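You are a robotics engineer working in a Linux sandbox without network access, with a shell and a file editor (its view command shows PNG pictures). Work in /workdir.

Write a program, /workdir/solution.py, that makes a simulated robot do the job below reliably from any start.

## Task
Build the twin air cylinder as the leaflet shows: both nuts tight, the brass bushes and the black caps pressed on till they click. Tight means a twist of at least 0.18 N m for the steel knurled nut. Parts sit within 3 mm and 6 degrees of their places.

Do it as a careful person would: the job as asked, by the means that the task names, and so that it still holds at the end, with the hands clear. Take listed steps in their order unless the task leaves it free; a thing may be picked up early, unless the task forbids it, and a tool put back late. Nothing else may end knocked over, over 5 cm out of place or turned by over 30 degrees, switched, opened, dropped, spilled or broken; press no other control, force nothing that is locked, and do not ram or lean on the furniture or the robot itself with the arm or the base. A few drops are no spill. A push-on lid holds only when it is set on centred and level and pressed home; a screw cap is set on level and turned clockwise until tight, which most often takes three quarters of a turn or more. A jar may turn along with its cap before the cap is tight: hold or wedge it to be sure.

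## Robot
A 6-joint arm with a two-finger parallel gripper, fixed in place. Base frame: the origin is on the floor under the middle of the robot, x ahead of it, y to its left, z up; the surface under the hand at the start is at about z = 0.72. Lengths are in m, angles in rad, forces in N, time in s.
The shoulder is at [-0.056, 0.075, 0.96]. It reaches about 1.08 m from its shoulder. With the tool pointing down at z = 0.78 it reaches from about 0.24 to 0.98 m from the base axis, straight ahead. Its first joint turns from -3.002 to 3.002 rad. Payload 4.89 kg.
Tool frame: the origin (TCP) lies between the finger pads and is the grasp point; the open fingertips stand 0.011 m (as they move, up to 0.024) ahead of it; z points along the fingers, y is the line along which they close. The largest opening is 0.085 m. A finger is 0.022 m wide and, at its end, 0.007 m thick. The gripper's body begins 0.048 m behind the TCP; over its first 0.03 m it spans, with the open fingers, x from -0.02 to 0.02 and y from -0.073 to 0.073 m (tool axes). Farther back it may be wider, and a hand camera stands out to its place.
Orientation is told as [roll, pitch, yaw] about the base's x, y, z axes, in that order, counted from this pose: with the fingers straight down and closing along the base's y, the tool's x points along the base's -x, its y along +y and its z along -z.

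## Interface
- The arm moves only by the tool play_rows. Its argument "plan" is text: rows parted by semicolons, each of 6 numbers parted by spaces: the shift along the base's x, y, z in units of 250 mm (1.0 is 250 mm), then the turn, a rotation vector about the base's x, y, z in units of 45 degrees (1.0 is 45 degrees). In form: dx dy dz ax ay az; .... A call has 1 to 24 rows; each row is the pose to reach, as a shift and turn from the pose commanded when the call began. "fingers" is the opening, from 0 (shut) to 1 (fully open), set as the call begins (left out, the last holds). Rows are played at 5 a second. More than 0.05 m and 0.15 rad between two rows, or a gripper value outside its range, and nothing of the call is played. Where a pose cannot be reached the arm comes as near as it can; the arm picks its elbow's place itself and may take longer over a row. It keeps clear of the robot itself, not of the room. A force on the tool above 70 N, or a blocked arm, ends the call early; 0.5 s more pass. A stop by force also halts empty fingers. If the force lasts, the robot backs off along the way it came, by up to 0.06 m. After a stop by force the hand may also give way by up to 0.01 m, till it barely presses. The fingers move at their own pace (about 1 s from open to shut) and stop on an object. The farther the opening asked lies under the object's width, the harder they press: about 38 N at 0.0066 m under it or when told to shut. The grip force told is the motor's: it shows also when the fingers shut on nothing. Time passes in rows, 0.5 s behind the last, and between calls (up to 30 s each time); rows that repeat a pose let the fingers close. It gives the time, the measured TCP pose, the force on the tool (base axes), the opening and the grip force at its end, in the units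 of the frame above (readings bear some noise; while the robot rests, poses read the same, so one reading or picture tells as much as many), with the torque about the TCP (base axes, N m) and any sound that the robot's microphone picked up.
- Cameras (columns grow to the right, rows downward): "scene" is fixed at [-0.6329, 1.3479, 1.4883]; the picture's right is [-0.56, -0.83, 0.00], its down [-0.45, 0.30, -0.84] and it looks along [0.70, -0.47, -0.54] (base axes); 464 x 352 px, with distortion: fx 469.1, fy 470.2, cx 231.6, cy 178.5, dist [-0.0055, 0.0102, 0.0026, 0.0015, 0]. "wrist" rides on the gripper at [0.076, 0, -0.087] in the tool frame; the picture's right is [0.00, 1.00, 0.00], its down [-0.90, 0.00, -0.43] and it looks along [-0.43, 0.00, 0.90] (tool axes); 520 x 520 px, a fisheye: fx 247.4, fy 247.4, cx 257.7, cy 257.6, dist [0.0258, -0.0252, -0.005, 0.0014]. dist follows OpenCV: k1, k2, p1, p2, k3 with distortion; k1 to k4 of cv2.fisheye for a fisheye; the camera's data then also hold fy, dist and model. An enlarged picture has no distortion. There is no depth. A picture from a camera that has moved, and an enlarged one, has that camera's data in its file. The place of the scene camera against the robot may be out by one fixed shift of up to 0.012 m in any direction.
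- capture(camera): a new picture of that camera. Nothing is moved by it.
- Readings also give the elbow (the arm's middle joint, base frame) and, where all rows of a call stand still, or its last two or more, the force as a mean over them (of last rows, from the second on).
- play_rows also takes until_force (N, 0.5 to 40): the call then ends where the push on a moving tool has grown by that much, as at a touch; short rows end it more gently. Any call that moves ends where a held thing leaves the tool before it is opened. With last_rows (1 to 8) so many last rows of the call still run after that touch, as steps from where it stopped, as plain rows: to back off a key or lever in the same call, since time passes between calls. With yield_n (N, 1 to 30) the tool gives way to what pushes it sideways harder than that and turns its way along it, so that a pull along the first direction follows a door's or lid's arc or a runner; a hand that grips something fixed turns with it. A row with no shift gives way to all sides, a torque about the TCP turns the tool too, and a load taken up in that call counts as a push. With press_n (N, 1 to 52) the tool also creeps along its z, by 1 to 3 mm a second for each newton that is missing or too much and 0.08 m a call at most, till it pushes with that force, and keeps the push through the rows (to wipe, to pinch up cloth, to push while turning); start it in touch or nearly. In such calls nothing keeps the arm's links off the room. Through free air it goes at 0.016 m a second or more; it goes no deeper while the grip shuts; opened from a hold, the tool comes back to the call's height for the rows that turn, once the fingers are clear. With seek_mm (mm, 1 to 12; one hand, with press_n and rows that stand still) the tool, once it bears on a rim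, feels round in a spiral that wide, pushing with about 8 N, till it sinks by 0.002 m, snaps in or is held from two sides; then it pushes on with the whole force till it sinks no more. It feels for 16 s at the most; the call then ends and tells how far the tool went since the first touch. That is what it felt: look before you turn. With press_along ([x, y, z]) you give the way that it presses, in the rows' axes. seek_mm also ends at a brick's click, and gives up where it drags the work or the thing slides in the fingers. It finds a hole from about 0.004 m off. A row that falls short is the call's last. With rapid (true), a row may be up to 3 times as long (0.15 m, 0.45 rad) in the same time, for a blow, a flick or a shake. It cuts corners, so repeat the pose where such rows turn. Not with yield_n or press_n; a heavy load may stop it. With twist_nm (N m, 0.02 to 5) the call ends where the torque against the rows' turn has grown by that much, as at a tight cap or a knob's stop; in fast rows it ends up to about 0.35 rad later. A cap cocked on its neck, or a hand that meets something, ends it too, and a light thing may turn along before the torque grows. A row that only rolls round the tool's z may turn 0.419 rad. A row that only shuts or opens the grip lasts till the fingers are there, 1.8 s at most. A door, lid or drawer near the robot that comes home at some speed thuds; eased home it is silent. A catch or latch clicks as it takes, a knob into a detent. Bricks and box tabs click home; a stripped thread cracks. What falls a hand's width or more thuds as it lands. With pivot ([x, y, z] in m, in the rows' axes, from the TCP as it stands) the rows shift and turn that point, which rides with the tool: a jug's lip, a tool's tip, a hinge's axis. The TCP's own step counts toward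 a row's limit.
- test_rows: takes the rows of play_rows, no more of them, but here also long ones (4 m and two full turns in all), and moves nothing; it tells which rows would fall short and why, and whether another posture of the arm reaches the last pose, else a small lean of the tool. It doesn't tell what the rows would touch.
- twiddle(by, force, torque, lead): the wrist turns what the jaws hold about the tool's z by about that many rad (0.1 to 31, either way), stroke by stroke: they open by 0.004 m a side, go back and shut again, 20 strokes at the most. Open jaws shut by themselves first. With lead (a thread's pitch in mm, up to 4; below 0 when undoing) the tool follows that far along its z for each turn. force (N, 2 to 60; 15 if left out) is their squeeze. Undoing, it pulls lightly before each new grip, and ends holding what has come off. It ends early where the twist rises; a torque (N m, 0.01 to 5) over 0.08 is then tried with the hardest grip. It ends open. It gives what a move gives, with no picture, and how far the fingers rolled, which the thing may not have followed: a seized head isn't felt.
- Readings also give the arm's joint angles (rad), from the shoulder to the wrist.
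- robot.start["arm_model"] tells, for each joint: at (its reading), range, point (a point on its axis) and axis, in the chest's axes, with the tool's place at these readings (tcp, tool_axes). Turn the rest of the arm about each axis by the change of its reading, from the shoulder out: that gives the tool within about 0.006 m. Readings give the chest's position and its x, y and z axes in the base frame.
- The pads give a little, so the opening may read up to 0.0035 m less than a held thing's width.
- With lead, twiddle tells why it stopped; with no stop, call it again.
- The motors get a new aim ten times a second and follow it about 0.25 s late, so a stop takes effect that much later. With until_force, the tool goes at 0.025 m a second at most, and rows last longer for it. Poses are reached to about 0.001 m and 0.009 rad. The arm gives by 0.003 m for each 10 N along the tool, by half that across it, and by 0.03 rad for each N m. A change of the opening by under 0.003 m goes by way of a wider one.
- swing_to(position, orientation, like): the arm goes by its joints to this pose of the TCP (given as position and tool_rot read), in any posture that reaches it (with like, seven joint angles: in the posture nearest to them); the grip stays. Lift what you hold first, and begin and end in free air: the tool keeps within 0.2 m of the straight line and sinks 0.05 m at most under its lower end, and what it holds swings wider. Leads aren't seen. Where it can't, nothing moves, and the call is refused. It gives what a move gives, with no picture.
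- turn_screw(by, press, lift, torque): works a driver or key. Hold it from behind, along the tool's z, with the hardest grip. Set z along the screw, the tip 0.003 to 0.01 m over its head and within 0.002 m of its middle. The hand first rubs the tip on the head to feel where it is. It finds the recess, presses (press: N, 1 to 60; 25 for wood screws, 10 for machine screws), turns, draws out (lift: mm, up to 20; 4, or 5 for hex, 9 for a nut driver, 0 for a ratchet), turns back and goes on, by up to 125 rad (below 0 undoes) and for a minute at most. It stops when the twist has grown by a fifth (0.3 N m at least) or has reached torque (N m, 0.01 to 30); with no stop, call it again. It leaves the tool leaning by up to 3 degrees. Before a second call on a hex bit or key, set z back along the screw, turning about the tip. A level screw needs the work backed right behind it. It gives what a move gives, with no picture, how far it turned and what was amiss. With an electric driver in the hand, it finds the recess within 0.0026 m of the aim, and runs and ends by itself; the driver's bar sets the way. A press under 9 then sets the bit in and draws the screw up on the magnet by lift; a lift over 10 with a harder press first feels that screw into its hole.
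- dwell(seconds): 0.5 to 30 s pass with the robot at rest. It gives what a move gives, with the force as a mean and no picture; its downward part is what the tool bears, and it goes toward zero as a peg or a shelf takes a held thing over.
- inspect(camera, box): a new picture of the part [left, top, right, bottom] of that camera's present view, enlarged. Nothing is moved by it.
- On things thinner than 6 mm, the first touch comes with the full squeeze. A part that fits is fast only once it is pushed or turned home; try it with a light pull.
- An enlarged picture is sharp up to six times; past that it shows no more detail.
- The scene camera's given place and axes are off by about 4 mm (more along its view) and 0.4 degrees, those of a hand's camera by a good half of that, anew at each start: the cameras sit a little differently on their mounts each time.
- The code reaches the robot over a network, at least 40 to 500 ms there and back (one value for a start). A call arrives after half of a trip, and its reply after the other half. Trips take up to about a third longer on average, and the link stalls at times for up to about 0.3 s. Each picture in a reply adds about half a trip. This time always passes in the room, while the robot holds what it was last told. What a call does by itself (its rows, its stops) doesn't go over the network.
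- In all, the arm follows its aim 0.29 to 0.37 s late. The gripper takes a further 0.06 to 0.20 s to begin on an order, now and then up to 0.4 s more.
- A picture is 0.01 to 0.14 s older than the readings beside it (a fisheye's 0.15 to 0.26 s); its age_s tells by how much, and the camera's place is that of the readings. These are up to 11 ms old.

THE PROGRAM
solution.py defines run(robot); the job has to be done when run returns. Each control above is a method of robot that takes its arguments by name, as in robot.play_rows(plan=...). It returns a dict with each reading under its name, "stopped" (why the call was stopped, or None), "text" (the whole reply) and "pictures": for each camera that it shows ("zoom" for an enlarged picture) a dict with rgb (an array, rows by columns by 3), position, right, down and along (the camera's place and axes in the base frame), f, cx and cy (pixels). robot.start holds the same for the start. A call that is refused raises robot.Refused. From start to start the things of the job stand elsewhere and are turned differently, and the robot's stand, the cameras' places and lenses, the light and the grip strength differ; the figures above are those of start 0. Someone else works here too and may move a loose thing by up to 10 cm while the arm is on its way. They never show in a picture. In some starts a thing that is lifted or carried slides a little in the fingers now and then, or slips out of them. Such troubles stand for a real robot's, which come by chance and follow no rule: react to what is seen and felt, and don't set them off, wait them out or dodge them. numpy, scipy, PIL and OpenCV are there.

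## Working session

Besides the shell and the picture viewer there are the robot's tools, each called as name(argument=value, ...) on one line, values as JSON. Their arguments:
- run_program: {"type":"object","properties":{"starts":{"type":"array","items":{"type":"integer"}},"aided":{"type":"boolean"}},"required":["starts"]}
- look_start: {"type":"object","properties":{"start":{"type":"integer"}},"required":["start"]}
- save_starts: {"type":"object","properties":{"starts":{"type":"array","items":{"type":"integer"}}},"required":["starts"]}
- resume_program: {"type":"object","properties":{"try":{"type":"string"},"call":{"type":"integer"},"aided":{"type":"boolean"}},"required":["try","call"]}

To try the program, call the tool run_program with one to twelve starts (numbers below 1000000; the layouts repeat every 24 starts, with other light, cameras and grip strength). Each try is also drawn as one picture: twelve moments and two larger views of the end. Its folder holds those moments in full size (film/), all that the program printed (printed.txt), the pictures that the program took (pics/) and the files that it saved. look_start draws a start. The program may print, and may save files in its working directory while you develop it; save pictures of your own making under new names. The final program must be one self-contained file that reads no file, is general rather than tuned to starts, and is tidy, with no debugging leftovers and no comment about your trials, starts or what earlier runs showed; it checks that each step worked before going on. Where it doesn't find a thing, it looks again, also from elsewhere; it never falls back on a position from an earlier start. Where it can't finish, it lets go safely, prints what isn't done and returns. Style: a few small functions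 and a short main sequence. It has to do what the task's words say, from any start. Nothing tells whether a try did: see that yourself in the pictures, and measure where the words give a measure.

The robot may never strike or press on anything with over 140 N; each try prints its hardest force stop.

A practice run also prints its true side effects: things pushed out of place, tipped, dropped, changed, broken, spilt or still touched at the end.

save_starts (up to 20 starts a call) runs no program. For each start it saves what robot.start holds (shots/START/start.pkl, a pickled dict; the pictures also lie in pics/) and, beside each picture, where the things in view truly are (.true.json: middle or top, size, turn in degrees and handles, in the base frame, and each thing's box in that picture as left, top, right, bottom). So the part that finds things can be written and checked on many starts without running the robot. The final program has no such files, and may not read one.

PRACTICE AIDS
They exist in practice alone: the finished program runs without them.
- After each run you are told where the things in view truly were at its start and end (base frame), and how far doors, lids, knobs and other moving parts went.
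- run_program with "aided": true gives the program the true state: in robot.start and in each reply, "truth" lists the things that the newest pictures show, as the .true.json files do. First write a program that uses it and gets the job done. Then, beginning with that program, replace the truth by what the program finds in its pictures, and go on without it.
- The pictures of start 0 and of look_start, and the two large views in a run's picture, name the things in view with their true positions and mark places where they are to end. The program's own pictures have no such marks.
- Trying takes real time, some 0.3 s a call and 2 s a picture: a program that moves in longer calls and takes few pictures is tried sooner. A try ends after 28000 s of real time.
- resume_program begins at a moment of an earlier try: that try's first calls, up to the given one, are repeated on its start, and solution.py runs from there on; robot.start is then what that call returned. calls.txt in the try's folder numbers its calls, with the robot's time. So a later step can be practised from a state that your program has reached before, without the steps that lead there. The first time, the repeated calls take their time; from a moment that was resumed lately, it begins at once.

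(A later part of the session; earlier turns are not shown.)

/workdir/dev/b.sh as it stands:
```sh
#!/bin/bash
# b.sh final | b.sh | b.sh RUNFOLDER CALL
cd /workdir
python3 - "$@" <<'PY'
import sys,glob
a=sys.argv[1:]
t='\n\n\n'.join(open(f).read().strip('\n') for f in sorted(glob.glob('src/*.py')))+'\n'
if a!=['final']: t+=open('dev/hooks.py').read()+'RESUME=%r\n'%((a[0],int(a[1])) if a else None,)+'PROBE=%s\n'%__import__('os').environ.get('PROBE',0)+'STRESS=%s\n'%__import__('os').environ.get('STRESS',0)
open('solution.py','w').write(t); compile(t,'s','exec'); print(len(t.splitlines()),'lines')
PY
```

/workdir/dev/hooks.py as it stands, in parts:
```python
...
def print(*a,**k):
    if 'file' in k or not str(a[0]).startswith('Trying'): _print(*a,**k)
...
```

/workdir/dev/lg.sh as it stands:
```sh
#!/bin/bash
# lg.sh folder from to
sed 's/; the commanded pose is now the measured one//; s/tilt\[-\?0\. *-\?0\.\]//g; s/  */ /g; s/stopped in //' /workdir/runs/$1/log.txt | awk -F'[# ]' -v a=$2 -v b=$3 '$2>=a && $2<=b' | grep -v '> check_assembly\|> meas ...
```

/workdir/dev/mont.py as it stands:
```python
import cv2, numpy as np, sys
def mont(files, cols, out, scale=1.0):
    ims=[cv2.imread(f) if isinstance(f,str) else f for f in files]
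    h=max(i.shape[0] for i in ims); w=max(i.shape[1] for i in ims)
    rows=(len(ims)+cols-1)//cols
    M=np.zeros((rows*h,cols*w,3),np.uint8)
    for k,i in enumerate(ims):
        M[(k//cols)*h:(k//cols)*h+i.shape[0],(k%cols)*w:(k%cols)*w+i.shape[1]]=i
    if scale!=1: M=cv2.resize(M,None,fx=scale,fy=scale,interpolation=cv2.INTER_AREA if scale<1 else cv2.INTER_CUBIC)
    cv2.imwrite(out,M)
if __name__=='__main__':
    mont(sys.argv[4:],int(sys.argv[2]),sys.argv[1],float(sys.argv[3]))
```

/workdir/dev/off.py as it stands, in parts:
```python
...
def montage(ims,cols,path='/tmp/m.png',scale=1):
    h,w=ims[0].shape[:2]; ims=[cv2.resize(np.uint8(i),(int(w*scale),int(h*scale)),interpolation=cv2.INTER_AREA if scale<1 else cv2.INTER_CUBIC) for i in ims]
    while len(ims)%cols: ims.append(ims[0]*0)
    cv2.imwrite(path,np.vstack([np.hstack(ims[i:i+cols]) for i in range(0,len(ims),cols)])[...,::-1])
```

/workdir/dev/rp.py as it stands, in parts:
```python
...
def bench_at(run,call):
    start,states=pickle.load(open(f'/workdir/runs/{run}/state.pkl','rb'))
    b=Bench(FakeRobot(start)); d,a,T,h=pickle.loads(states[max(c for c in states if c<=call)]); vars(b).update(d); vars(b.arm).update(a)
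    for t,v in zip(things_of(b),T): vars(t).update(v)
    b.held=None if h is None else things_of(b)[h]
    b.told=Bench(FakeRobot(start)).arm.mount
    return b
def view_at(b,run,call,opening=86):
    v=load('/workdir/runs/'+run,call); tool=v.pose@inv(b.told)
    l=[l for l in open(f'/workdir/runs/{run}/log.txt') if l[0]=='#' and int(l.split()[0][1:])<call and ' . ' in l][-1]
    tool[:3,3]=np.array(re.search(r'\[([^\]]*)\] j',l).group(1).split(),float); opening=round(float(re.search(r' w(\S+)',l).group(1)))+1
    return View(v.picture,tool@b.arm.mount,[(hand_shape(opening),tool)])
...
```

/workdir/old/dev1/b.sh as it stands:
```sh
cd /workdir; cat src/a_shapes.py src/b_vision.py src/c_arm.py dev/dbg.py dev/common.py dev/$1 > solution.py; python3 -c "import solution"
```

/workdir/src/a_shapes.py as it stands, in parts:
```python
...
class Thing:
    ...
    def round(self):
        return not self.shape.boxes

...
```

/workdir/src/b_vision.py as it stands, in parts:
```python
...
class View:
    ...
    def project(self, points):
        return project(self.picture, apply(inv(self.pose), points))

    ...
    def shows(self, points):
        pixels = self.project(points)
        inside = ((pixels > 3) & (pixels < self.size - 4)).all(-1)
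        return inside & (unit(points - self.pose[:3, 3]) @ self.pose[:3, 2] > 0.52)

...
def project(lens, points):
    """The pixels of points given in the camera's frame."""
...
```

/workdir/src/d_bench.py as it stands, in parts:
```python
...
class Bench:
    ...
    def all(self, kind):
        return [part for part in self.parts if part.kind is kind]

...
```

run_program(starts=[72,75,77,78,80,81,82,83,84,85,86,87])

```text
start 72: the program ran to its end; ended at 1529 s after 691 calls; force stops 0; side effects: none; picture: runs/029_start72/film.png
truly, at the start (base frame, m): cylinder base middle [0.405, 0.815, 0.785], turned 137.0 degrees; blue cylinder head middle [0.226, 0.676, 0.73], turned -72.0 degrees; red yoke middle [-0.015, 0.927, 0.726], turned -24.0 degrees; cylinder barrel middle [0.427, 0.446, 0.765], turned 13.0 degrees; piston rod middle [0.435, 0.65, 0.803], turned 180.0 degrees; white stop sleeve middle [0.258, 0.804, 0.735], turned -61.0 degrees; cylinder barrel middle [0.392, 0.522, 0.765], turned -143.0 degrees; piston rod middle [0.365, 0.65, 0.803], turned 180.0 degrees; white stop sleeve middle [0.567, 0.549, 0.735], turned 49.0 degrees; steel knurled nut middle [0.119, 0.788, 0.73], turned -44.0 degrees; brass guide bush middle [-0.098, 0.677, 0.732], turned -110.0 degrees; black buffer cap middle [0.121, 0.902, 0.729], turned -21.0 degrees; steel knurled nut middle [0.051, 0.592, 0.73], turned -165.0 degrees; brass guide bush middle [0.031, 0.703, 0.732], turned -99.0 degrees; black buffer cap middle [0.011, 0.789, 0.729], turned 31.0 degrees; leaflet middle [0.106, 0.389, 0.853], turned 173.0 degrees
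truly, at the end (base frame, m): cylinder base middle [0.389, 0.798, 0.785], turned 137.0 degrees; blue cylinder head middle [0.382, 0.791, 0.831], turned -43.0 degrees; red yoke middle [0.383, 0.791, 0.876], turned -43.0 degrees; cylinder barrel middle [0.401, 0.773, 0.781], turned 15.0 degrees; cylinder barrel middle [0.364, 0.809, 0.781], turned 174.0 degrees; steel knurled nut middle [0.327, 0.843, 0.851], turned 41.0 degrees; brass guide bush middle [0.364, 0.809, 0.841], turned -136.0 degrees; black buffer cap middle [0.364, 0.809, 0.892], turned 89.0 degrees; steel knurled nut middle [0.438, 0.739, 0.851], turned 47.0 degrees; brass guide bush middle [0.401, 0.773, 0.841], turned -73.0 degrees; black buffer cap middle [0.402, 0.773, 0.892], turned -21.0 degrees
The cylinder is built.
troubles 9 calls 691 clock 1529 cpu 359

start 75: the program ran to its end; ended at 1534 s after 593 calls; force stops 0; side effects: none; picture: runs/029_start75/film.png
truly, at the start (base frame, m): cylinder base middle [0.283, 0.644, 0.785], turned 104.0 degrees; blue cylinder head middle [0.506, 0.846, 0.73], turned -139.0 degrees; red yoke middle [0.668, 0.539, 0.726], turned 49.0 degrees; cylinder barrel middle [0.053, 0.874, 0.765], turned 119.0 degrees; piston rod middle [0.115, 0.8, 0.803], turned 0.0 degrees; white stop sleeve middle [0.278, 0.458, 0.735], turned -2.0 degrees; cylinder barrel middle [0.265, 0.837, 0.765], turned 39.0 degrees; piston rod middle [0.185, 0.8, 0.803], turned 0.0 degrees; white stop sleeve middle [0.024, 0.692, 0.735], turned 158.0 degrees; steel knurled nut middle [0.596, 0.542, 0.73], turned 125.0 degrees; brass guide bush middle [0.403, 0.64, 0.732], turned 52.0 degrees; black buffer cap middle [0.631, 0.855, 0.729], turned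 -98.0 degrees; steel knurled nut middle [0.39, 0.699, 0.73], turned 18.0 degrees; brass guide bush middle [0.446, 0.559, 0.732], turned -78.0 degrees; black buffer cap middle [0.545, 0.612, 0.729], turned -104.0 degrees
truly, at the end (base frame, m): cylinder base middle [0.283, 0.644, 0.785], turned 104.0 degrees; blue cylinder head middle [0.275, 0.642, 0.831], turned -76.0 degrees; red yoke middle [0.668, 0.539, 0.726], turned 49.0 degrees; cylinder barrel middle [0.281, 0.616, 0.781], turned 88.0 degrees; piston rod middle [0.28, 0.617, 0.814], turned -103.0 degrees; cylinder barrel middle [0.268, 0.667, 0.781], turned 23.0 degrees; piston rod middle [0.268, 0.666, 0.814], turned -16.0 degrees; steel knurled nut middle [0.256, 0.715, 0.851], turned -132.0 degrees; brass guide bush middle [0.403, 0.64, 0.732], turned 52.0 degrees; black buffer cap middle [0.631, 0.855, 0.729], turned -98.0 degrees; steel knurled nut middle [0.293, 0.568, 0.851], turned 110.0 degrees; brass guide bush middle [0.452, 0.527, 0.737], turned 100.0 degrees; black buffer cap middle [0.545, 0.612, 0.729], turned -104.0 degrees
Stopped: not found: bush.
Not done: bush, bush, yoke, cap, cap.
troubles 5 calls 593 clock 1534 cpu 449

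start 77: the program ran to its end; ended at 1814 s after 848 calls; force stops 0; side effects: none; picture: runs/029_start77/film.png
truly, at the start (base frame, m): cylinder base middle [0.691, 0.289, 0.785], turned -39.0 degrees; blue cylinder head middle [1.039, 0.345, 0.73], turned -112.0 degrees; red yoke middle [0.923, 0.209, 0.726], turned -41.0 degrees; cylinder barrel middle [0.434, 0.659, 0.765], turned -110.0 degrees; piston rod middle [0.647, 0.697, 0.803], turned -45.0 degrees; white stop sleeve middle [0.604, 0.528, 0.735], turned -163.0 degrees; cylinder barrel middle [0.783, 0.36, 0.765], turned 39.0 degrees; piston rod middle [0.697, 0.647, 0.803], turned -45.0 degrees; white stop sleeve middle [0.833, 0.593, 0.735], turned 12.0 degrees; steel knurled nut middle [0.722, 0.474, 0.73], turned 162.0 degrees; brass guide bush middle [0.777, 0.549, 0.732], turned 159.0 degrees; black buffer cap middle [0.899, 0.008, 0.729], turned -95.0 degrees; steel knurled nut middle [0.786, 0.161, 0.73], turned -71.0 degrees; brass guide bush middle [0.831, 0.295, 0.732], turned -170.0 degrees; black buffer cap middle [0.82, 0.121, 0.729], turned -69.0 degrees
truly, at the end (base frame, m): cylinder base middle [0.691, 0.289, 0.785], turned -39.0 degrees; blue cylinder head middle [0.697, 0.296, 0.831], turned 140.0 degrees; red yoke middle [0.696, 0.295, 0.876], turned -39.0 degrees; steel knurled nut middle [0.638, 0.345, 0.851], turned 65.0 degrees; brass guide bush middle [0.677, 0.312, 0.841], turned -92.0 degrees; black buffer cap middle [0.717, 0.279, 0.892], turned -75.0 degrees; steel knurled nut middle [0.756, 0.248, 0.851], turned 47.0 degrees; brass guide bush middle [0.717, 0.279, 0.841], turned -149.0 degrees; black buffer cap middle [0.677,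 0.312, 0.892], turned -49.0 degrees
The cylinder is built.
troubles 15 calls 848 clock 1814 cpu 408

start 78: the program ran to its end; ended at 1266 s after 707 calls; force stops 0; side effects: none; picture: runs/029_start78/film.png
truly, at the start (base frame, m): cylinder base middle [0.628, 0.036, 0.785], turned 139.0 degrees; blue cylinder head middle [0.92, 0.009, 0.73], turned -33.0 degrees; red yoke middle [0.879, 0.218, 0.726], turned 12.0 degrees; cylinder barrel middle [0.385, 0.509, 0.765], turned 103.0 degrees; piston rod middle [0.576, 0.414, 0.803], turned -45.0 degrees; white stop sleeve middle [0.439, 0.449, 0.735], turned -130.0 degrees; cylinder barrel middle [0.743, 0.101, 0.765], turned -117.0 degrees; piston rod middle [0.626, 0.364, 0.803], turned -45.0 degrees; white stop sleeve middle [0.491, 0.096, 0.735], turned 88.0 degrees; steel knurled nut middle [0.81, 0.12, 0.73], turned 129.0 degrees; brass guide bush middle [0.646, 0.24, 0.732], turned 149.0 degrees; black buffer cap middle [0.798, 0.173, 0.729], turned -155.0 degrees; steel knurled nut middle [0.854, 0.333, 0.73], turned 117.0 degrees; brass guide bush middle [0.55, 0.161, 0.732], turned 20.0 degrees; black buffer cap middle [0.902, 0.139, 0.729], turned 94.0 degrees
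truly, at the end (base frame, m): cylinder base middle [0.628, 0.036, 0.785], turned 139.0 degrees; blue cylinder head middle [0.622, 0.029, 0.831], turned -41.0 degrees; red yoke middle [0.622, 0.029, 0.876], turned -42.0 degrees; cylinder barrel middle [0.642, 0.012, 0.781], turned 92.0 degrees; cylinder barrel middle [0.603, 0.046, 0.781], turned -74.0 degrees; steel knurled nut middle [0.565, 0.079, 0.851], turned 134.0 degrees; brass guide bush middle [0.642, 0.012, 0.841], turned 21.0 degrees; black buffer cap middle [0.642, 0.012, 0.892], turned -122.0 degrees; steel knurled nut middle [0.68, -0.021, 0.851], turned -55.0 degrees; black buffer cap middle [0.603, 0.046, 0.892], turned 83.0 degrees
The cylinder is built.
troubles 6 calls 707 clock 1266 cpu 221

start 80: the program ran to its end; ended at 754 s after 363 calls; force stops 0; side effects: none; picture: runs/029_start80/film.png
truly, at the start (base frame, m): cylinder base middle [0.503, 0.551, 0.785], turned -34.0 degrees; blue cylinder head middle [0.566, 0.257, 0.73], turned -47.0 degrees; red yoke middle [0.868, 0.047, 0.726], turned 22.0 degrees; cylinder barrel middle [0.632, 0.695, 0.765], turned -162.0 degrees; piston rod middle [0.505, 0.697, 0.803], turned -45.0 degrees; white stop sleeve middle [0.347, 0.546, 0.735], turned -146.0 degrees; cylinder barrel middle [0.297, 0.472, 0.765], turned -18.0 degrees; piston rod middle [0.555, 0.647, 0.803], turned -45.0 degrees; white stop sleeve middle [0.529, 0.387, 0.735], turned -5.0 degrees; steel knurled nut middle [0.634, 0.58, 0.73], turned 57.0 degrees; brass guide bush middle [0.977, 0.294, 0.732], turned -110.0 degrees; black buffer cap middle [0.663, 0.407, 0.729], turned 39.0 degrees; steel knurled nut middle [0.651, 0.485, 0.73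], turned 155.0 degrees; brass guide bush middle [0.865, 0.32, 0.732], turned 26.0 degrees; black buffer cap middle [0.724, 0.285, 0.729], turned -22.0 degrees
truly, at the end (base frame, m): cylinder base middle [0.503, 0.551, 0.785], turned -34.0 degrees; blue cylinder head middle [0.566, 0.257, 0.73], turned -47.0 degrees; red yoke middle [0.868, 0.047, 0.726], turned 22.0 degrees; cylinder barrel middle [0.53, 0.544, 0.781], turned -151.0 degrees; piston rod middle [0.505, 0.687, 0.828], turned -46.0 degrees; white stop sleeve middle [0.347, 0.546, 0.735], turned -146.0 degrees; cylinder barrel middle [0.507, 0.352, 0.735], turned -74.0 degrees; piston rod middle [0.53, 0.544, 0.814], turned -66.0 degrees; white stop sleeve middle [0.543, 0.332, 0.735], turned 0.0 degrees; steel knurled nut middle [0.634, 0.58, 0.73], turned 57.0 degrees; brass guide bush middle [0.977, 0.294, 0.732], turned -110.0 degrees; black buffer cap middle [0.663, 0.407, 0.729], turned 39.0 degrees; steel knurled nut middle [0.651, 0.485, 0.73], turned 155.0 degrees; brass guide bush middle [0.865, 0.32, 0.732], turned 26.0 degrees; black buffer cap middle [0.724, 0.285, 0.729], turned -22.0 degrees; leaflet middle [0.858, 0.708, 0.853], turned -53.0 degrees
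Stopped: the piston rod is not where it should be.
Not done: piston rod, sleeve, sleeve, head, nut, nut, bush, bush, yoke, cap, cap, tightening the nuts.
troubles 12 calls 363 clock 754 cpu 289

start 81: the program ran to its end; ended at 647 s after 335 calls; force stops 0; side effects: none; picture: runs/029_start81/film.png
truly, at the start (base frame, m): cylinder base middle [0.529, 0.504, 0.785], turned 137.0 degrees; blue cylinder head middle [0.803, 0.547, 0.73], turned -158.0 degrees; red yoke middle [0.54, 0.284, 0.726], turned -2.0 degrees; cylinder barrel middle [0.16, 0.585, 0.765], turned 154.0 degrees; piston rod middle [0.293, 0.838, 0.803], turned -45.0 degrees; white stop sleeve middle [0.468, 0.659, 0.735], turned -68.0 degrees; cylinder barrel middle [0.407, 0.679, 0.765], turned 149.0 degrees; piston rod middle [0.343, 0.788, 0.803], turned -45.0 degrees; white stop sleeve middle [0.5, 0.715, 0.735], turned -114.0 degrees; steel knurled nut middle [0.662, 0.582, 0.73], turned -20.0 degrees; brass guide bush middle [0.441, 0.622, 0.732], turned 121.0 degrees; black buffer cap middle [0.687, 0.359, 0.729], turned 144.0 degrees; steel knurled nut middle [0.577, 0.615, 0.73], turned 107.0 degrees; brass guide bush middle [0.385, 0.481, 0.732], turned -153.0 degrees; black buffer cap middle [0.404, 0.419, 0.729], turned -174.0 degrees
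truly, at the end (base frame, m): cylinder base middle [0.529, 0.504, 0.785], turned 137.0 degrees; blue cylinder head middle [0.803, 0.547, 0.73], turned -158.0 degrees; red yoke middle [0.54, 0.284, 0.726], turned -2.0 degrees; cylinder barrel middle [0.542, 0.48, 0.781], turned 142.0 degrees; piston rod middle [0.492, 0.583, 0.747], turned -140.0 degrees; white stop sleeve middle [0.468, 0.659, 0.735], turned -68.0 degrees; cylinder barrel middle [0.504, 0.516, 0.781], turned 136.0 degrees; piston rod middle [0.504, 0.516, 0.814], turned -70.0 degrees; white stop sleeve middle [0.5, 0.715, 0.735], turned -114.0 degrees; steel knurled nut middle [0.662, 0.582, 0.73], turned -20.0 degrees; brass guide bush middle [0.448, 0.614, 0.733], turned 124.0 degrees; black buffer cap middle [0.687, 0.359, 0.729], turned 144.0 degrees; steel knurled nut middle [0.577, 0.615, 0.73], turned 107.0 degrees; brass guide bush middle [0.385, 0.481, 0.732], turned -153.0 degrees; black buffer cap middle [0.404, 0.419, 0.729], turned -174.0 degrees
Stopped: not found: piston rod.
Not done: piston rod, sleeve, sleeve, head, nut, nut, bush, bush, yoke, cap, cap, tightening the nuts.
troubles 1 calls 335 clock 647 cpu 334

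start 82: the program ran to its end; ended at 1556 s after 735 calls; force stops 0; side effects: none; picture: runs/029_start82/film.png
truly, at the start (base frame, m): cylinder base middle [0.636, 0.125, 0.785], turned -29.0 degrees; blue cylinder head middle [0.939, 0.354, 0.73], turned -38.0 degrees; red yoke middle [0.968, 0.163, 0.726], turned -48.0 degrees; cylinder barrel middle [0.725, 0.397, 0.765], turned 33.0 degrees; piston rod middle [0.576, 0.626, 0.803], turned -45.0 degrees; white stop sleeve middle [0.609, 0.741, 0.735], turned 108.0 degrees; cylinder barrel middle [0.743, 0.452, 0.765], turned 137.0 degrees; piston rod middle [0.626, 0.576, 0.803], turned -45.0 degrees; white stop sleeve middle [0.587, 0.405, 0.735], turned 174.0 degrees; steel knurled nut middle [0.865, 0.466, 0.73], turned 59.0 degrees; brass guide bush middle [0.635, 0.326, 0.732], turned -126.0 degrees; black buffer cap middle [0.784, 0.002, 0.729], turned 79.0 degrees; steel knurled nut middle [0.846, 0.015, 0.73], turned 55.0 degrees; brass guide bush middle [0.758, 0.147, 0.732], turned -161.0 degrees; black buffer cap middle [0.735, 0.229, 0.729], turned -9.0 degrees
truly, at the end (base frame, m): cylinder base middle [0.636, 0.125, 0.785], turned -29.0 degrees; blue cylinder head middle [0.641, 0.134, 0.831], turned -29.0 degrees; red yoke middle [0.641, 0.134, 0.876], turned -30.0 degrees; cylinder barrel middle [0.664, 0.12, 0.781], turned 108.0 degrees; cylinder barrel middle [0.618, 0.146, 0.781], turned 167.0 degrees; steel knurled nut middle [0.574, 0.17, 0.851], turned 9.0 degrees; brass guide bush middle [0.664, 0.121, 0.841], turned -150.0 degrees; black buffer cap middle [0.663, 0.121, 0.892], turned 138.0 degrees; steel knurled nut middle [0.707, 0.096,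 0.851], turned -50.0 degrees; brass guide bush middle [0.618, 0.146, 0.841], turned 110.0 degrees; black buffer cap middle [0.618, 0.147, 0.892], turned -23.0 degrees
The cylinder is built.
troubles 6 calls 735 clock 1556 cpu 380

start 83: the program ran to its end; ended at 524 s after 177 calls; force stops 0; side effects: twin barrel on the floor; picture: runs/029_start83/film.png
truly, at the start (base frame, m): cylinder base middle [0.718, 0.228, 0.785], turned -59.0 degrees; blue cylinder head middle [0.848, 0.42, 0.73], turned -142.0 degrees; red yoke middle [0.851, 0.274, 0.726], turned -123.0 degrees; cylinder barrel middle [0.44, 0.724, 0.765], turned 85.0 degrees; piston rod middle [0.506, 0.767, 0.803], turned -45.0 degrees; white stop sleeve middle [0.694, 0.627, 0.735], turned -153.0 degrees; cylinder barrel middle [0.648, 0.482, 0.765], turned -6.0 degrees; piston rod middle [0.555, 0.718, 0.803], turned -45.0 degrees; white stop sleeve middle [0.541, 0.656, 0.735], turned 27.0 degrees; steel knurled nut middle [0.999, 0.354, 0.73], turned -168.0 degrees; brass guide bush middle [0.586, 0.53, 0.732], turned 16.0 degrees; black buffer cap middle [0.894, 0.363, 0.729], turned -103.0 degrees; steel knurled nut middle [0.527, 0.584, 0.73], turned 141.0 degrees; brass guide bush middle [0.866, 0.147, 0.732], turned 20.0 degrees; black buffer cap middle [0.703, 0.522, 0.729], turned 170.0 degrees
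truly, at the end (base frame, m): cylinder base middle [0.718, 0.228, 0.785], turned -59.0 degrees; blue cylinder head middle [0.848, 0.42, 0.73], turned -142.0 degrees; red yoke middle [0.851, 0.274, 0.726], turned -123.0 degrees; piston rod middle [0.506, 0.767, 0.803], turned -45.0 degrees; cylinder barrel middle [0.648, 0.482, 0.765], turned -6.0 degrees; piston rod middle [0.555, 0.718, 0.803], turned -45.0 degrees; white stop sleeve middle [0.541, 0.656, 0.735], turned 27.0 degrees; brass guide bush middle [0.586, 0.53, 0.732], turned 16.0 degrees; black buffer cap middle [0.894, 0.363, 0.729], turned -103.0 degrees; steel knurled nut middle [0.527, 0.584, 0.73], turned 141.0 degrees
Stopped: not found: barrel.
Not done: barrel, barrel, piston rod, piston rod, sleeve, sleeve, head, nut, nut, bush, bush, yoke, cap, cap, tightening the nuts.
troubles 1 calls 177 clock 524 cpu 345

start 84: the program ran to its end; ended at 2446 s after 929 calls; force stops 0; side effects: none; picture: runs/029_start84/film.png
truly, at the start (base frame, m): cylinder base middle [0.869, -0.355, 0.785], turned -94.0 degrees; blue cylinder head middle [0.613, -0.104, 0.73], turned -113.0 degrees; red yoke middle [0.716, -0.259, 0.726], turned 53.0 degrees; cylinder barrel middle [0.577, -0.58, 0.765], turned -138.0 degrees; piston rod middle [0.65, -0.535, 0.803], turned 90.0 degrees; white stop sleeve middle [0.765, -0.562, 0.735], turned -87.0 degrees; cylinder barrel middle [0.668, -0.415, 0.765], turned -10.0 degrees; piston rod middle [0.65, -0.465, 0.803], turned 90.0 degrees; white stop sleeve middle [0.748, -0.349, 0.735], turned 86.0 degrees; steel knurled nut middle [1.005, -0.157, 0.73], turned -95.0 degrees; brass guide bush middle [0.892, 0.037, 0.732], turned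 -24.0 degrees; black buffer cap middle [0.972, 0.044, 0.729], turned -43.0 degrees; steel knurled nut middle [0.605, 0.082, 0.73], turned 100.0 degrees; brass guide bush middle [0.883, -0.141, 0.732], turned -113.0 degrees; black buffer cap middle [0.724, -0.15, 0.729], turned -126.0 degrees; leaflet middle [0.37, -0.254, 0.853], turned 93.0 degrees
truly, at the end (base frame, m): cylinder base middle [0.85, -0.301, 0.785], turned -92.0 degrees; blue cylinder head middle [0.859, -0.301, 0.831], turned -92.0 degrees; red yoke middle [0.859, -0.302, 0.876], turned 88.0 degrees; cylinder barrel middle [0.858, -0.327, 0.781], turned -47.0 degrees; cylinder barrel middle [0.86, -0.276, 0.781], turned -74.0 degrees; steel knurled nut middle [0.862, -0.226, 0.851], turned -4.0 degrees; brass guide bush middle [0.858, -0.327, 0.841], turned 118.0 degrees; black buffer cap middle [0.86, -0.276, 0.892], turned 150.0 degrees; steel knurled nut middle [0.856, -0.377, 0.851], turned 76.0 degrees; brass guide bush middle [0.86, -0.275, 0.841], turned -92.0 degrees; black buffer cap middle [0.858, -0.327, 0.892], turned -114.0 degrees
The cylinder is built.
troubles 12 calls 929 clock 2446 cpu 755

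start 85: the program ran to its end; ended at 1304 s after 634 calls; force stops 0; side effects: none; picture: runs/029_start85/film.png
truly, at the start (base frame, m): cylinder base middle [0.557, 0.489, 0.785], turned 147.0 degrees; blue cylinder head middle [0.704, 0.639, 0.73], turned 179.0 degrees; red yoke middle [0.488, 0.296, 0.726], turned -77.0 degrees; cylinder barrel middle [0.369, 0.858, 0.765], turned 78.0 degrees; piston rod middle [0.47, 0.732, 0.803], turned -45.0 degrees; white stop sleeve middle [0.443, 0.598, 0.735], turned 108.0 degrees; cylinder barrel middle [0.61, 0.797, 0.765], turned -97.0 degrees; piston rod middle [0.519, 0.683, 0.803], turned -45.0 degrees; white stop sleeve middle [0.387, 0.681, 0.735], turned -34.0 degrees; steel knurled nut middle [0.74, 0.4, 0.73], turned 85.0 degrees; brass guide bush middle [0.619, 0.367, 0.732], turned 131.0 degrees; black buffer cap middle [0.658, 0.262, 0.729], turned 135.0 degrees; steel knurled nut middle [0.679, 0.35, 0.73], turned 6.0 degrees; brass guide bush middle [0.754, 0.486, 0.732], turned -51.0 degrees; black buffer cap middle [0.785, 0.303, 0.729], turned 30.0 degrees
truly, at the end (base frame, m): cylinder base middle [0.557, 0.489, 0.785], turned 147.0 degrees; blue cylinder head middle [0.552, 0.482, 0.831], turned 147.0 degrees; red yoke middle [0.552, 0.482, 0.876], turned -33.0 degrees; cylinder barrel middle [0.573, 0.468, 0.781], turned 75.0 degrees; cylinder barrel middle [0.53, 0.496, 0.781], turned -70.0 degrees; steel knurled nut middle [0.616, 0.441, 0.851], turned -126.0 degrees; brass guide bush middle [0.53, 0.496, 0.841], turned -108.0 degrees; black buffer cap middle [0.574, 0.468, 0.892], turned 162.0 degrees; steel knurled nut middle [0.488, 0.523, 0.851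], turned 43.0 degrees; brass guide bush middle [0.574, 0.468, 0.841], turned -53.0 degrees; black buffer cap middle [0.53, 0.496, 0.892], turned 57.0 degrees
The cylinder is built.
troubles 3 calls 634 clock 1303 cpu 245

start 86: the program ran to its end; ended at 1338 s after 725 calls; force stops 0; side effects: none; picture: runs/029_start86/film.png
truly, at the start (base frame, m): cylinder base middle [0.457, 0.51, 0.785], turned 121.0 degrees; blue cylinder head middle [0.973, 0.442, 0.73], turned -100.0 degrees; red yoke middle [1.029, 0.264, 0.726], turned -81.0 degrees; cylinder barrel middle [0.398, 0.791, 0.765], turned 161.0 degrees; piston rod middle [0.541, 0.732, 0.803], turned -45.0 degrees; white stop sleeve middle [0.468, 0.811, 0.735], turned 49.0 degrees; cylinder barrel middle [0.722, 0.629, 0.765], turned -21.0 degrees; piston rod middle [0.59, 0.683, 0.803], turned -45.0 degrees; white stop sleeve middle [0.395, 0.647, 0.735], turned -146.0 degrees; steel knurled nut middle [0.577, 0.56, 0.73], turned 56.0 degrees; brass guide bush middle [0.686, 0.207, 0.732], turned 64.0 degrees; black buffer cap middle [0.697, 0.555, 0.729], turned 111.0 degrees; steel knurled nut middle [0.76, 0.583, 0.73], turned 121.0 degrees; brass guide bush middle [0.744, 0.376, 0.732], turned 0.0 degrees; black buffer cap middle [0.659, 0.499, 0.729], turned 72.0 degrees
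truly, at the end (base frame, m): cylinder base middle [0.456, 0.51, 0.785], turned 120.0 degrees; blue cylinder head middle [0.449, 0.505, 0.831], turned -60.0 degrees; red yoke middle [0.449, 0.505, 0.876], turned -60.0 degrees; cylinder barrel middle [0.462, 0.483, 0.781], turned 132.0 degrees; steel knurled nut middle [0.41, 0.571, 0.851], turned 176.0 degrees; black buffer cap middle [0.436, 0.527, 0.892], turned 126.0 degrees; steel knurled nut middle [0.487, 0.44, 0.851], turned 39.0 degrees; brass guide bush middle [0.462, 0.483, 0.841], turned 15.0 degrees; black buffer cap middle [0.462, 0.483, 0.892], turned 86.0 degrees
The cylinder is built.
troubles 9 calls 725 clock 1338 cpu 260

start 87: the program ran to its end; ended at 1461 s after 774 calls; force stops 0; side effects: none; picture: runs/029_start87/film.png
truly, at the start (base frame, m): cylinder base middle [0.46, 0.346, 0.785], turned -132.0 degrees; blue cylinder head middle [0.724, 0.438, 0.73], turned -38.0 degrees; red yoke middle [0.847, 0.265, 0.726], turned 134.0 degrees; cylinder barrel middle [0.475, 0.508, 0.765], turned -165.0 degrees; piston rod middle [0.47, 0.803, 0.803], turned -45.0 degrees; white stop sleeve middle [0.357, 0.658, 0.735], turned -137.0 degrees; cylinder barrel middle [0.332, 0.697, 0.765], turned -137.0 degrees; piston rod middle [0.519, 0.753, 0.803], turned -45.0 degrees; white stop sleeve middle [0.574, 0.658, 0.735], turned -117.0 degrees; steel knurled nut middle [0.598, 0.602, 0.73], turned 80.0 degrees; brass guide bush middle [0.879, 0.415, 0.732], turned 108.0 degrees; black buffer cap middle [0.564, 0.279, 0.729], turned 129.0 degrees; steel knurled nut middle [0.72, 0.616, 0.73], turned 45.0 degrees; brass guide bush middle [0.501, 0.64, 0.732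], turned -31.0 degrees; black buffer cap middle [0.733, 0.172, 0.729], turned -124.0 degrees
truly, at the end (base frame, m): cylinder base middle [0.46, 0.346, 0.785], turned -132.0 degrees; blue cylinder head middle [0.467, 0.34, 0.831], turned -132.0 degrees; red yoke middle [0.467, 0.34, 0.876], turned 47.0 degrees; cylinder barrel middle [0.485, 0.359, 0.781], turned 89.0 degrees; cylinder barrel middle [0.449, 0.321, 0.781], turned -177.0 degrees; steel knurled nut middle [0.416, 0.283, 0.851], turned 74.0 degrees; brass guide bush middle [0.45, 0.321, 0.841], turned -147.0 degrees; black buffer cap middle [0.485, 0.359, 0.892], turned 84.0 degrees; steel knurled nut middle [0.518, 0.396, 0.851], turned -34.0 degrees; brass guide bush middle [0.484, 0.359, 0.841], turned -58.0 degrees; black buffer cap middle [0.449, 0.321, 0.892], turned -82.0 degrees
The cylinder is built.
troubles 8 calls 774 clock 1461 cpu 340
```

```bash
cd /workdir; for d in runs/029_*; do echo $d drops $(grep -c DROP $d/log.txt) slips $(grep -c 'TROUBLE.*left the tool' $d/log.txt); done; for s in 75 80 81; do echo == $s; grep 'DROP\|TROUBLE' runs/029_start$s/log.txt | cut -c1-90 | tail -n 14; done; python3 dev/mont.py /tmp/m.png 2 1.5 runs/029_start75/film/11* runs/029_start80/film/11* runs/029_start81/film/11* runs/029_start83/film/02*
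```

```text
runs/029_start72 drops 5 slips 0
runs/029_start75 drops 2 slips 2
runs/029_start77 drops 7 slips 4
runs/029_start78 drops 6 slips 0
runs/029_start80 drops 2 slips 0
runs/029_start81 drops 0 slips 1
runs/029_start82 drops 5 slips 0
runs/029_start83 drops 0 slips 1
runs/029_start84 drops 5 slips 4
runs/029_start85 drops 3 slips 0
runs/029_start86 drops 7 slips 0
runs/029_start87 drops 7 slips 0
== 75
#83 t196      DROP piston rod 6 10 h130
#85 t200  TROUBLE dropped piston rod
#223 t527      DROP head 9 13 h176
#225 t531  TROUBLE dropped head
#241 t582  TROUBLE stopped in row 24: the held thing left the tool; the commanded pose is 
#295 t740  TROUBLE stopped in row 12: the held thing left the tool; the commanded pose is 
#513 t1191  TROUBLE the bush is not in the fingers
== 80
#85 t190      DROP piston rod 3 7 h118
#87 t193  TROUBLE dropped piston rod
#203 t471      DROP piston rod 2 8 h104
#205 t474  TROUBLE dropped piston rod
#223 t509  TROUBLE the piston rod is not where it should be
#236 t531  TROUBLE the piston rod is not where it should be
#250 t555  TROUBLE the piston rod is not where it should be
#265 t581  TROUBLE the piston rod is not where it should be
#278 t604  TROUBLE the piston rod is not where it should be
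#291 t626  TROUBLE the piston rod is not where it should be
#304 t646  TROUBLE the piston rod is not where it should be
#317 t671  TROUBLE the piston rod is not where it should be
#332 t695  TROUBLE the piston rod is not where it should be
#346 t722  TROUBLE the piston rod is not where it should be
== 81
#104 t227  TROUBLE stopped in row 16: the held thing left the tool; the commanded pose is 
```

View /tmp/m.png

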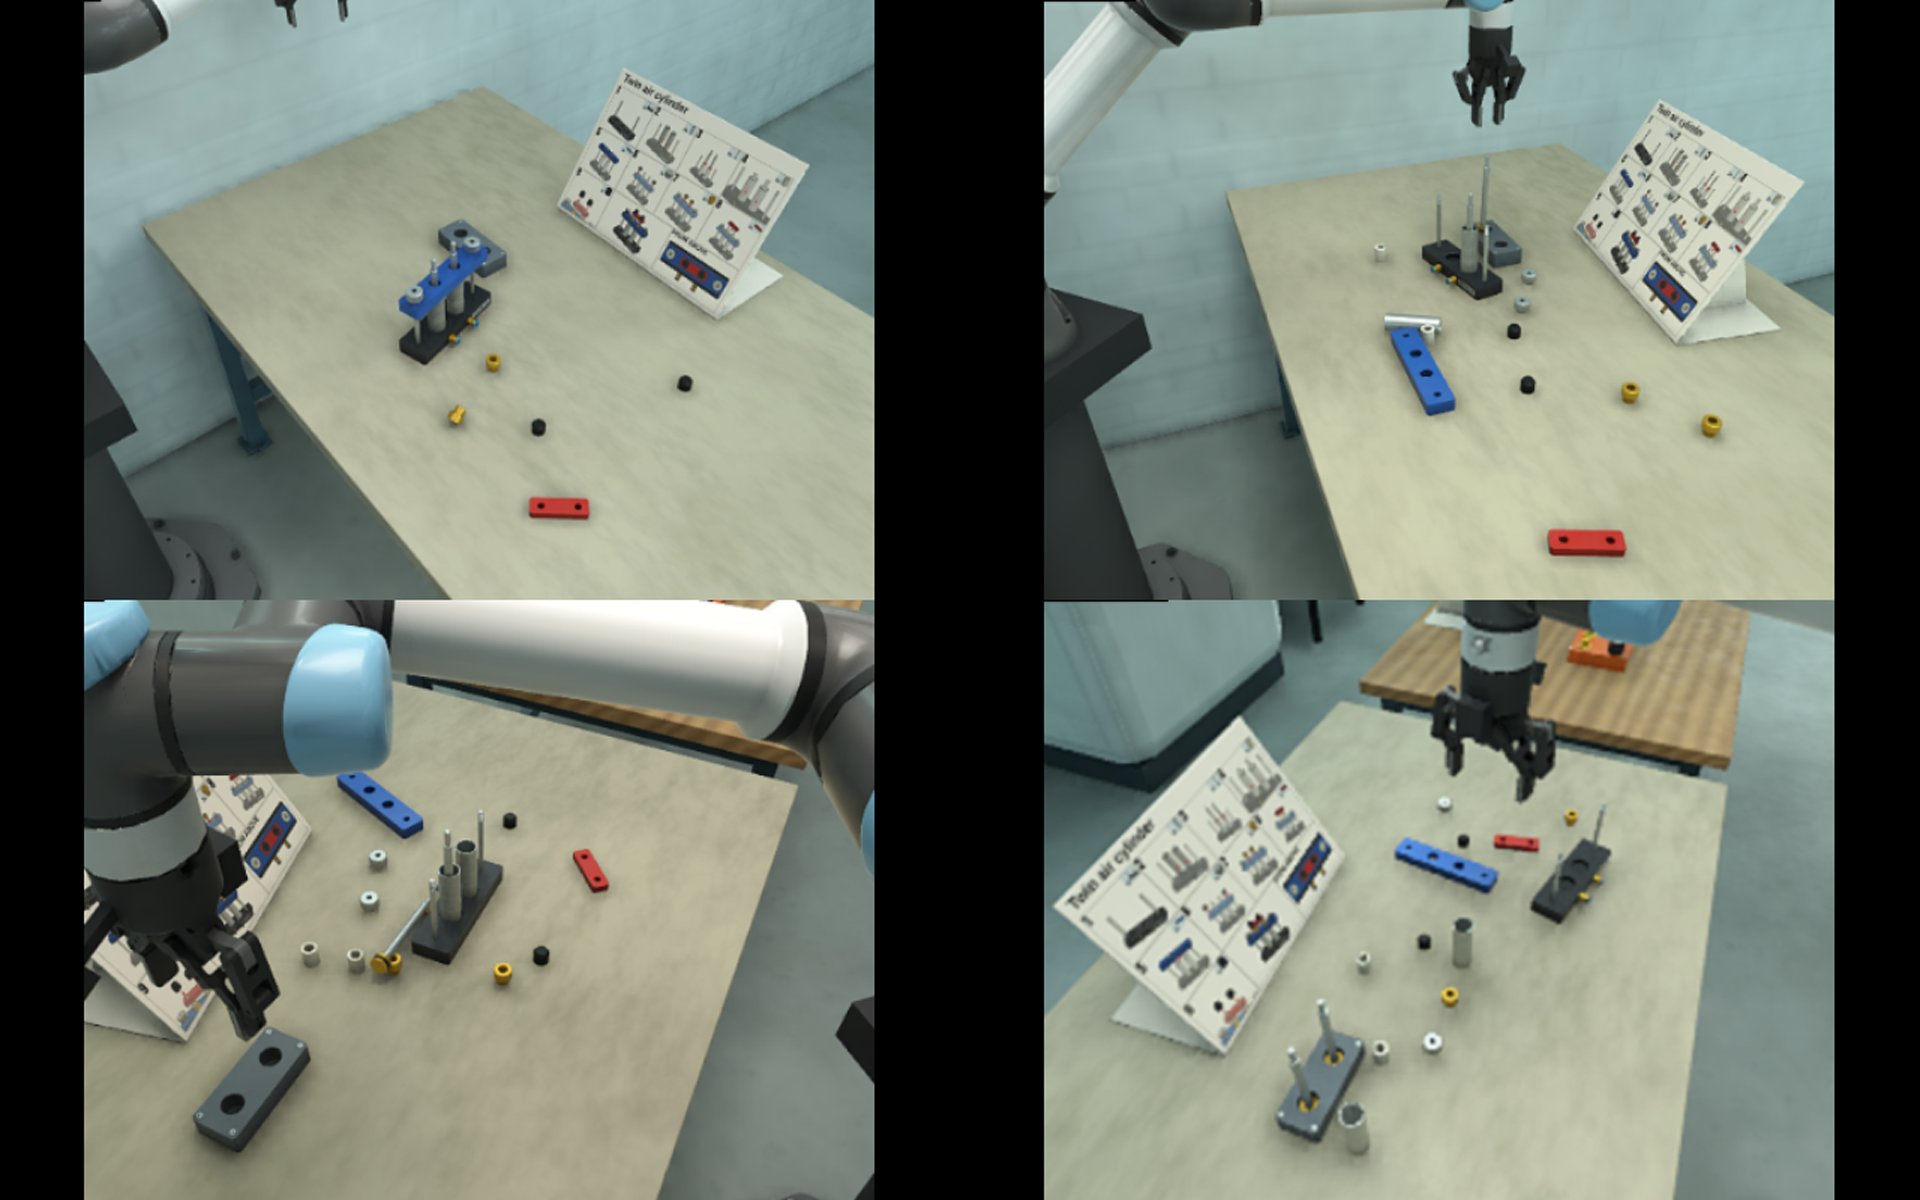

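```bash
cd /workdir && dev/lg.sh 029_start75 505 518; grep 'see likeness bush 0\.\(6\|7\|8\|9\).*True' runs/029_start75/log.txt | sed 's/  */ /g' | cut -c1-130 | grep ' \[4[3-7]' | head -n 14; echo; c=$(grep -m1 TROUBLE runs/029_start83/log.txt | cut -d' ' -f1 | tr -d '#'); dev/lg.sh 029_start83 $((c-7)) $((c+5)); dev/lg.sh 029_start81 102 104;  grep 'see likeness piston rod 0\.\(6\|7\|8\|9\).*True' runs/029_start81/log.txt | sed 's/  */ /g' | cut -c1-130 | grep ' \[4[1-5].... 6' | head
```

```text
#505 see nut_gap nut 0.88 [293.2 567.6 840.7] yaw-75.7 d [ 0.8 -0.4 0.4] 
#506 . play 5 [292.2 567.7 932.8] j-2.50 F [0.2, 0.0, 0.4] w33.4 
#506 == STEP fit bush cpu213
#506 > fit bush-26
#506 > pick_up bush-26
#506 grasp [445. 559.6 758.8]  open39 via None
#507 . play 10 {fingers: 0.459} [446.2 560. 789.2] j-2.65 F [0.1, 0.1, 0.0] w39.2 
#508 see pick_up bush 0.96 [446.6 558.5 719.6]  d [ 1.6 -1.1 0. ] f153
#508 see pick_up bush 0.32 [444.9 559.4 743.6]  d [-0.1 -0.3 0. ] f154
#509 . swin 1 [446.4 558.6 775.1] j-2.64 F [0.1, 0.0, 0.0] w39.2 
#510 . play 3 [446.3 558.8 774.5] j-2.64 F [-0.05, 0.05, -0.17] w39.2 
#511 . play 4 {until_force: 7} [446.6 558.7 759. ] j-2.64 F [0.4, -0.5, 0.0] w39.2 
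#512 . play 1 {fingers: 0.0} [446.6 558.7 759. ] j-2.64 F [0.01, -0.02, -0.05] w24.8 
#512 grasp [445. 559.6 758.8]  open39 via None
#513 . play 3 [446.3 558.6 789.5] j-2.64 F [0.1, 0.0, 0.2] w0.0 
#513 TROUBLE the bush is not in the fingers
#513 > recover
#514 . play 1 [446.4 558.7 789.6] j-2.64 F [0.04, 0.37, -0.48] w0.0 row 1: the held thing left the tool
#515 . play 1 {fingers: 0.071} [446.4 558.7 789.6] j-2.64 F [0.17, 0.37, 0.33] w6.0 
#516 . play 15 [445.8 558.4 935.2] j-2.64 F [0.1, 0.1, 0.4] w6.0 
#516 > search bush-26
#517 . play 10 {fingers: 1.0} [ 385.6 600.8 1070.3] j-1.66 F [0.04, 0.18, 0.36] w84.6 
#517 > scan
#9 t22 see likeness bush 0.95 [446.2 558.7 720. ] tilt[0. 0.] yaw0.0 d [-1.4 -1.3 0. ] True f033
#525 t1228 see likeness bush 0.60 [449.3 531.8 743.6] tilt[0. 0.] yaw0.0 d [-3. -0.8 0. ] True f158
#536 t1284 see likeness bush 0.60 [443. 538.1 728. ] tilt[ 468. -833.] yaw-60.6 d [-4.2 1.1 0. ] True f171
#536 t1284 see likeness bush 0.61 [442.9 538.1 728. ] tilt[ 479. -827.] yaw-59.9 d [2.6 6.6 0. ] True f172
#542 t1311 see likeness bush 0.68 [449. 531.8 743.6] tilt[0. 0.] yaw0.0 d [-2.4 7. 0. ] True f174

#35 . play 18 {fingers: 0.518} [439.1 725.2 855.9] j2.50 F [0.14, 0.54, 0.0] w44.1 
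#36 see pick_up barrel 0.81 [439.5 723.6 719.7]  d [ 0.6 -0.7 0. ] f042
#37 . swin 1 [439.7 723.8 840. ] j2.49 F [-0.3, -0.2, -0.4] w44.1 
#38 . play 3 [439.7 723.8 839.9] j2.49 F [-0.16, -0.05, 0.06] w44.1 
#39 . play 7 {until_force: 7} [438.5 722.9 807. ] j2.49 F [-0.5, -0.3, 0.6] w44.1 
#40 . play 1 {fingers: 0.0} [438.6 722.9 807. ] j2.49 F [0.45, 0.0, 0.19] w30.1 
#40 grasp [438.9 724.3 807.1]  open44 via None
#41 . play 4 [438.3 722.5 854.4] j2.49 F [0.0, 0.1, -1.3] w30.1 
#41 > line_up barrel-26 16
#42 . play 24 [714.1 253.6 868.6] j1.73 F [0.2, -0.9, 0.6] w0.0 thud row 24: the held thing left the tool
#42 TROUBLE row 24: the held thing left the tool
#42 > recover
#43 . play 1 [714.1 253.7 868.8] j1.73 F [0.15, -0.04, -0.38] w0.0 thud, thud 
#44 . play 1 {fingers: 0.071} [714.1 253.7 868.8] j1.73 F [-0.01, 0.09, -0.17] w5.8 
#45 . play 6 [713.5 254.1 935.7] j1.73 F [-0.1, -0.4, -0.2] w5.8 
#45 > look_on_guide barrel-26
#46 . play 1 [713.4 254.1 935.5] j1.73 F [0.06, 0.26, 0.02] w5.8 
#47 > look_on_guide barrel+26
#102 . play 1 {fingers: 0.0} [293.6 838.4 856.3] j1.67 F [-0.04, -0.26, -0.01] w11.9 
#102 grasp [293.2 838.9 856.6]  open26 via None
#103 . play 6 [294.5 837.8 926.1] j1.67 F [-0.5, -0.5, -0.8] w11.9 
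#103 > line_up piston rod+26 16
#104 . play 20 [ 501.2 538. 1034.6] j1.62 F [0.7, -1.1, 0.9] w0.0 thud row 16: the held thing left the tool
#104 TROUBLE row 16: the held thing left the tool
#104 > recover
```

```bash
cd /workdir && ls runs/029_start83/film runs/029_start83/pics | head -60 | tr '\n' ' '; cat > /tmp/c.py <<'E'
exec(open('/workdir/dev/rp.py').read())
ims=[]
for run,c0,p,half in (('029_start75',513,(452,527,737),25),('029_start81',104,(492,583,747),75)):
    b=bench_at(run,c0); n=0
    for c in [int(l.split()[0][1:])+1 for l in open(f'/workdir/runs/{run}/log.txt') if '> scan' in l]:
        if c<c0: continue
        w=view_at(b,run,c)
        if w.shows(np.array([p])).all() and n<4:
            n+=1; u=w.project(np.array(p,float)); print(run,c,u.round())
            ims.append(cv2.resize(cv2.getRectSubPix(np.ascontiguousarray(w.picture['rgb']),(2*half,2*half),tuple(map(float,u))),(320,320),interpolation=cv2.INTER_CUBIC))
    while n<4: ims.append(ims[0]*0); n+=1
for f in (158,172,174): ims.append(cv2.resize(cv2.imread('/workdir/runs/029_start75/f%d.jpg'%f)[...,::-1],(320,320)))
montage(ims,4)
E
dev/b.sh final; python3 /tmp/c.py
```

```text
runs/029_start83/film: 00_0s.png 01_22s.png 02_42s.png 03_72s.png 04_110s.png 05_154s.png 06_192s.png 07_246s.png 08_299s.png 09_373s.png 10_441s.png 11_524s.png  runs/029_start83/pics: 000_scene.json 000_scene.png 000_wrist.json 000_wrist.png 001_scene.json 001_scene.png 004_wrist.json 004_wrist.png 005_zoom.json 005_zoom.png 006_zoom.json 006_zoom.png 008_zoom.json 008_zoom.png 009_zoom.json 009_zoom.png 012_wrist.json 012_wrist.png 013_zoom.json 013_zoom.png 015_zoom.json 015_zoom.png 016_zoom.json 016_zoom.png 017_zoom.json 017_zoom.png 020_wrist.json 020_wrist.png 021_zoom.json 021_zoom.png 023_zoom.json 023_zoom.png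 024_zoom.json 024_zoom.png 025_zoom.json 025_zoom.png 026_zoom.json 026_zoom.png 029_wrist.json 029_wrist.png 030_zoom.json 030_zoom.png 031_zoom.json 031_zoom.png 034_zoom.json 1672 lines
029_start75 518 [273. 133.]
029_start75 524 [270.  95.]
029_start75 528 [294. 171.]
029_start75 535 [313. 228.]
029_start81 113 [245. 164.]
029_start81 122 [285. 142.]
029_start81 134 [328. 139.]
029_start81 170 [273. 206.]
```

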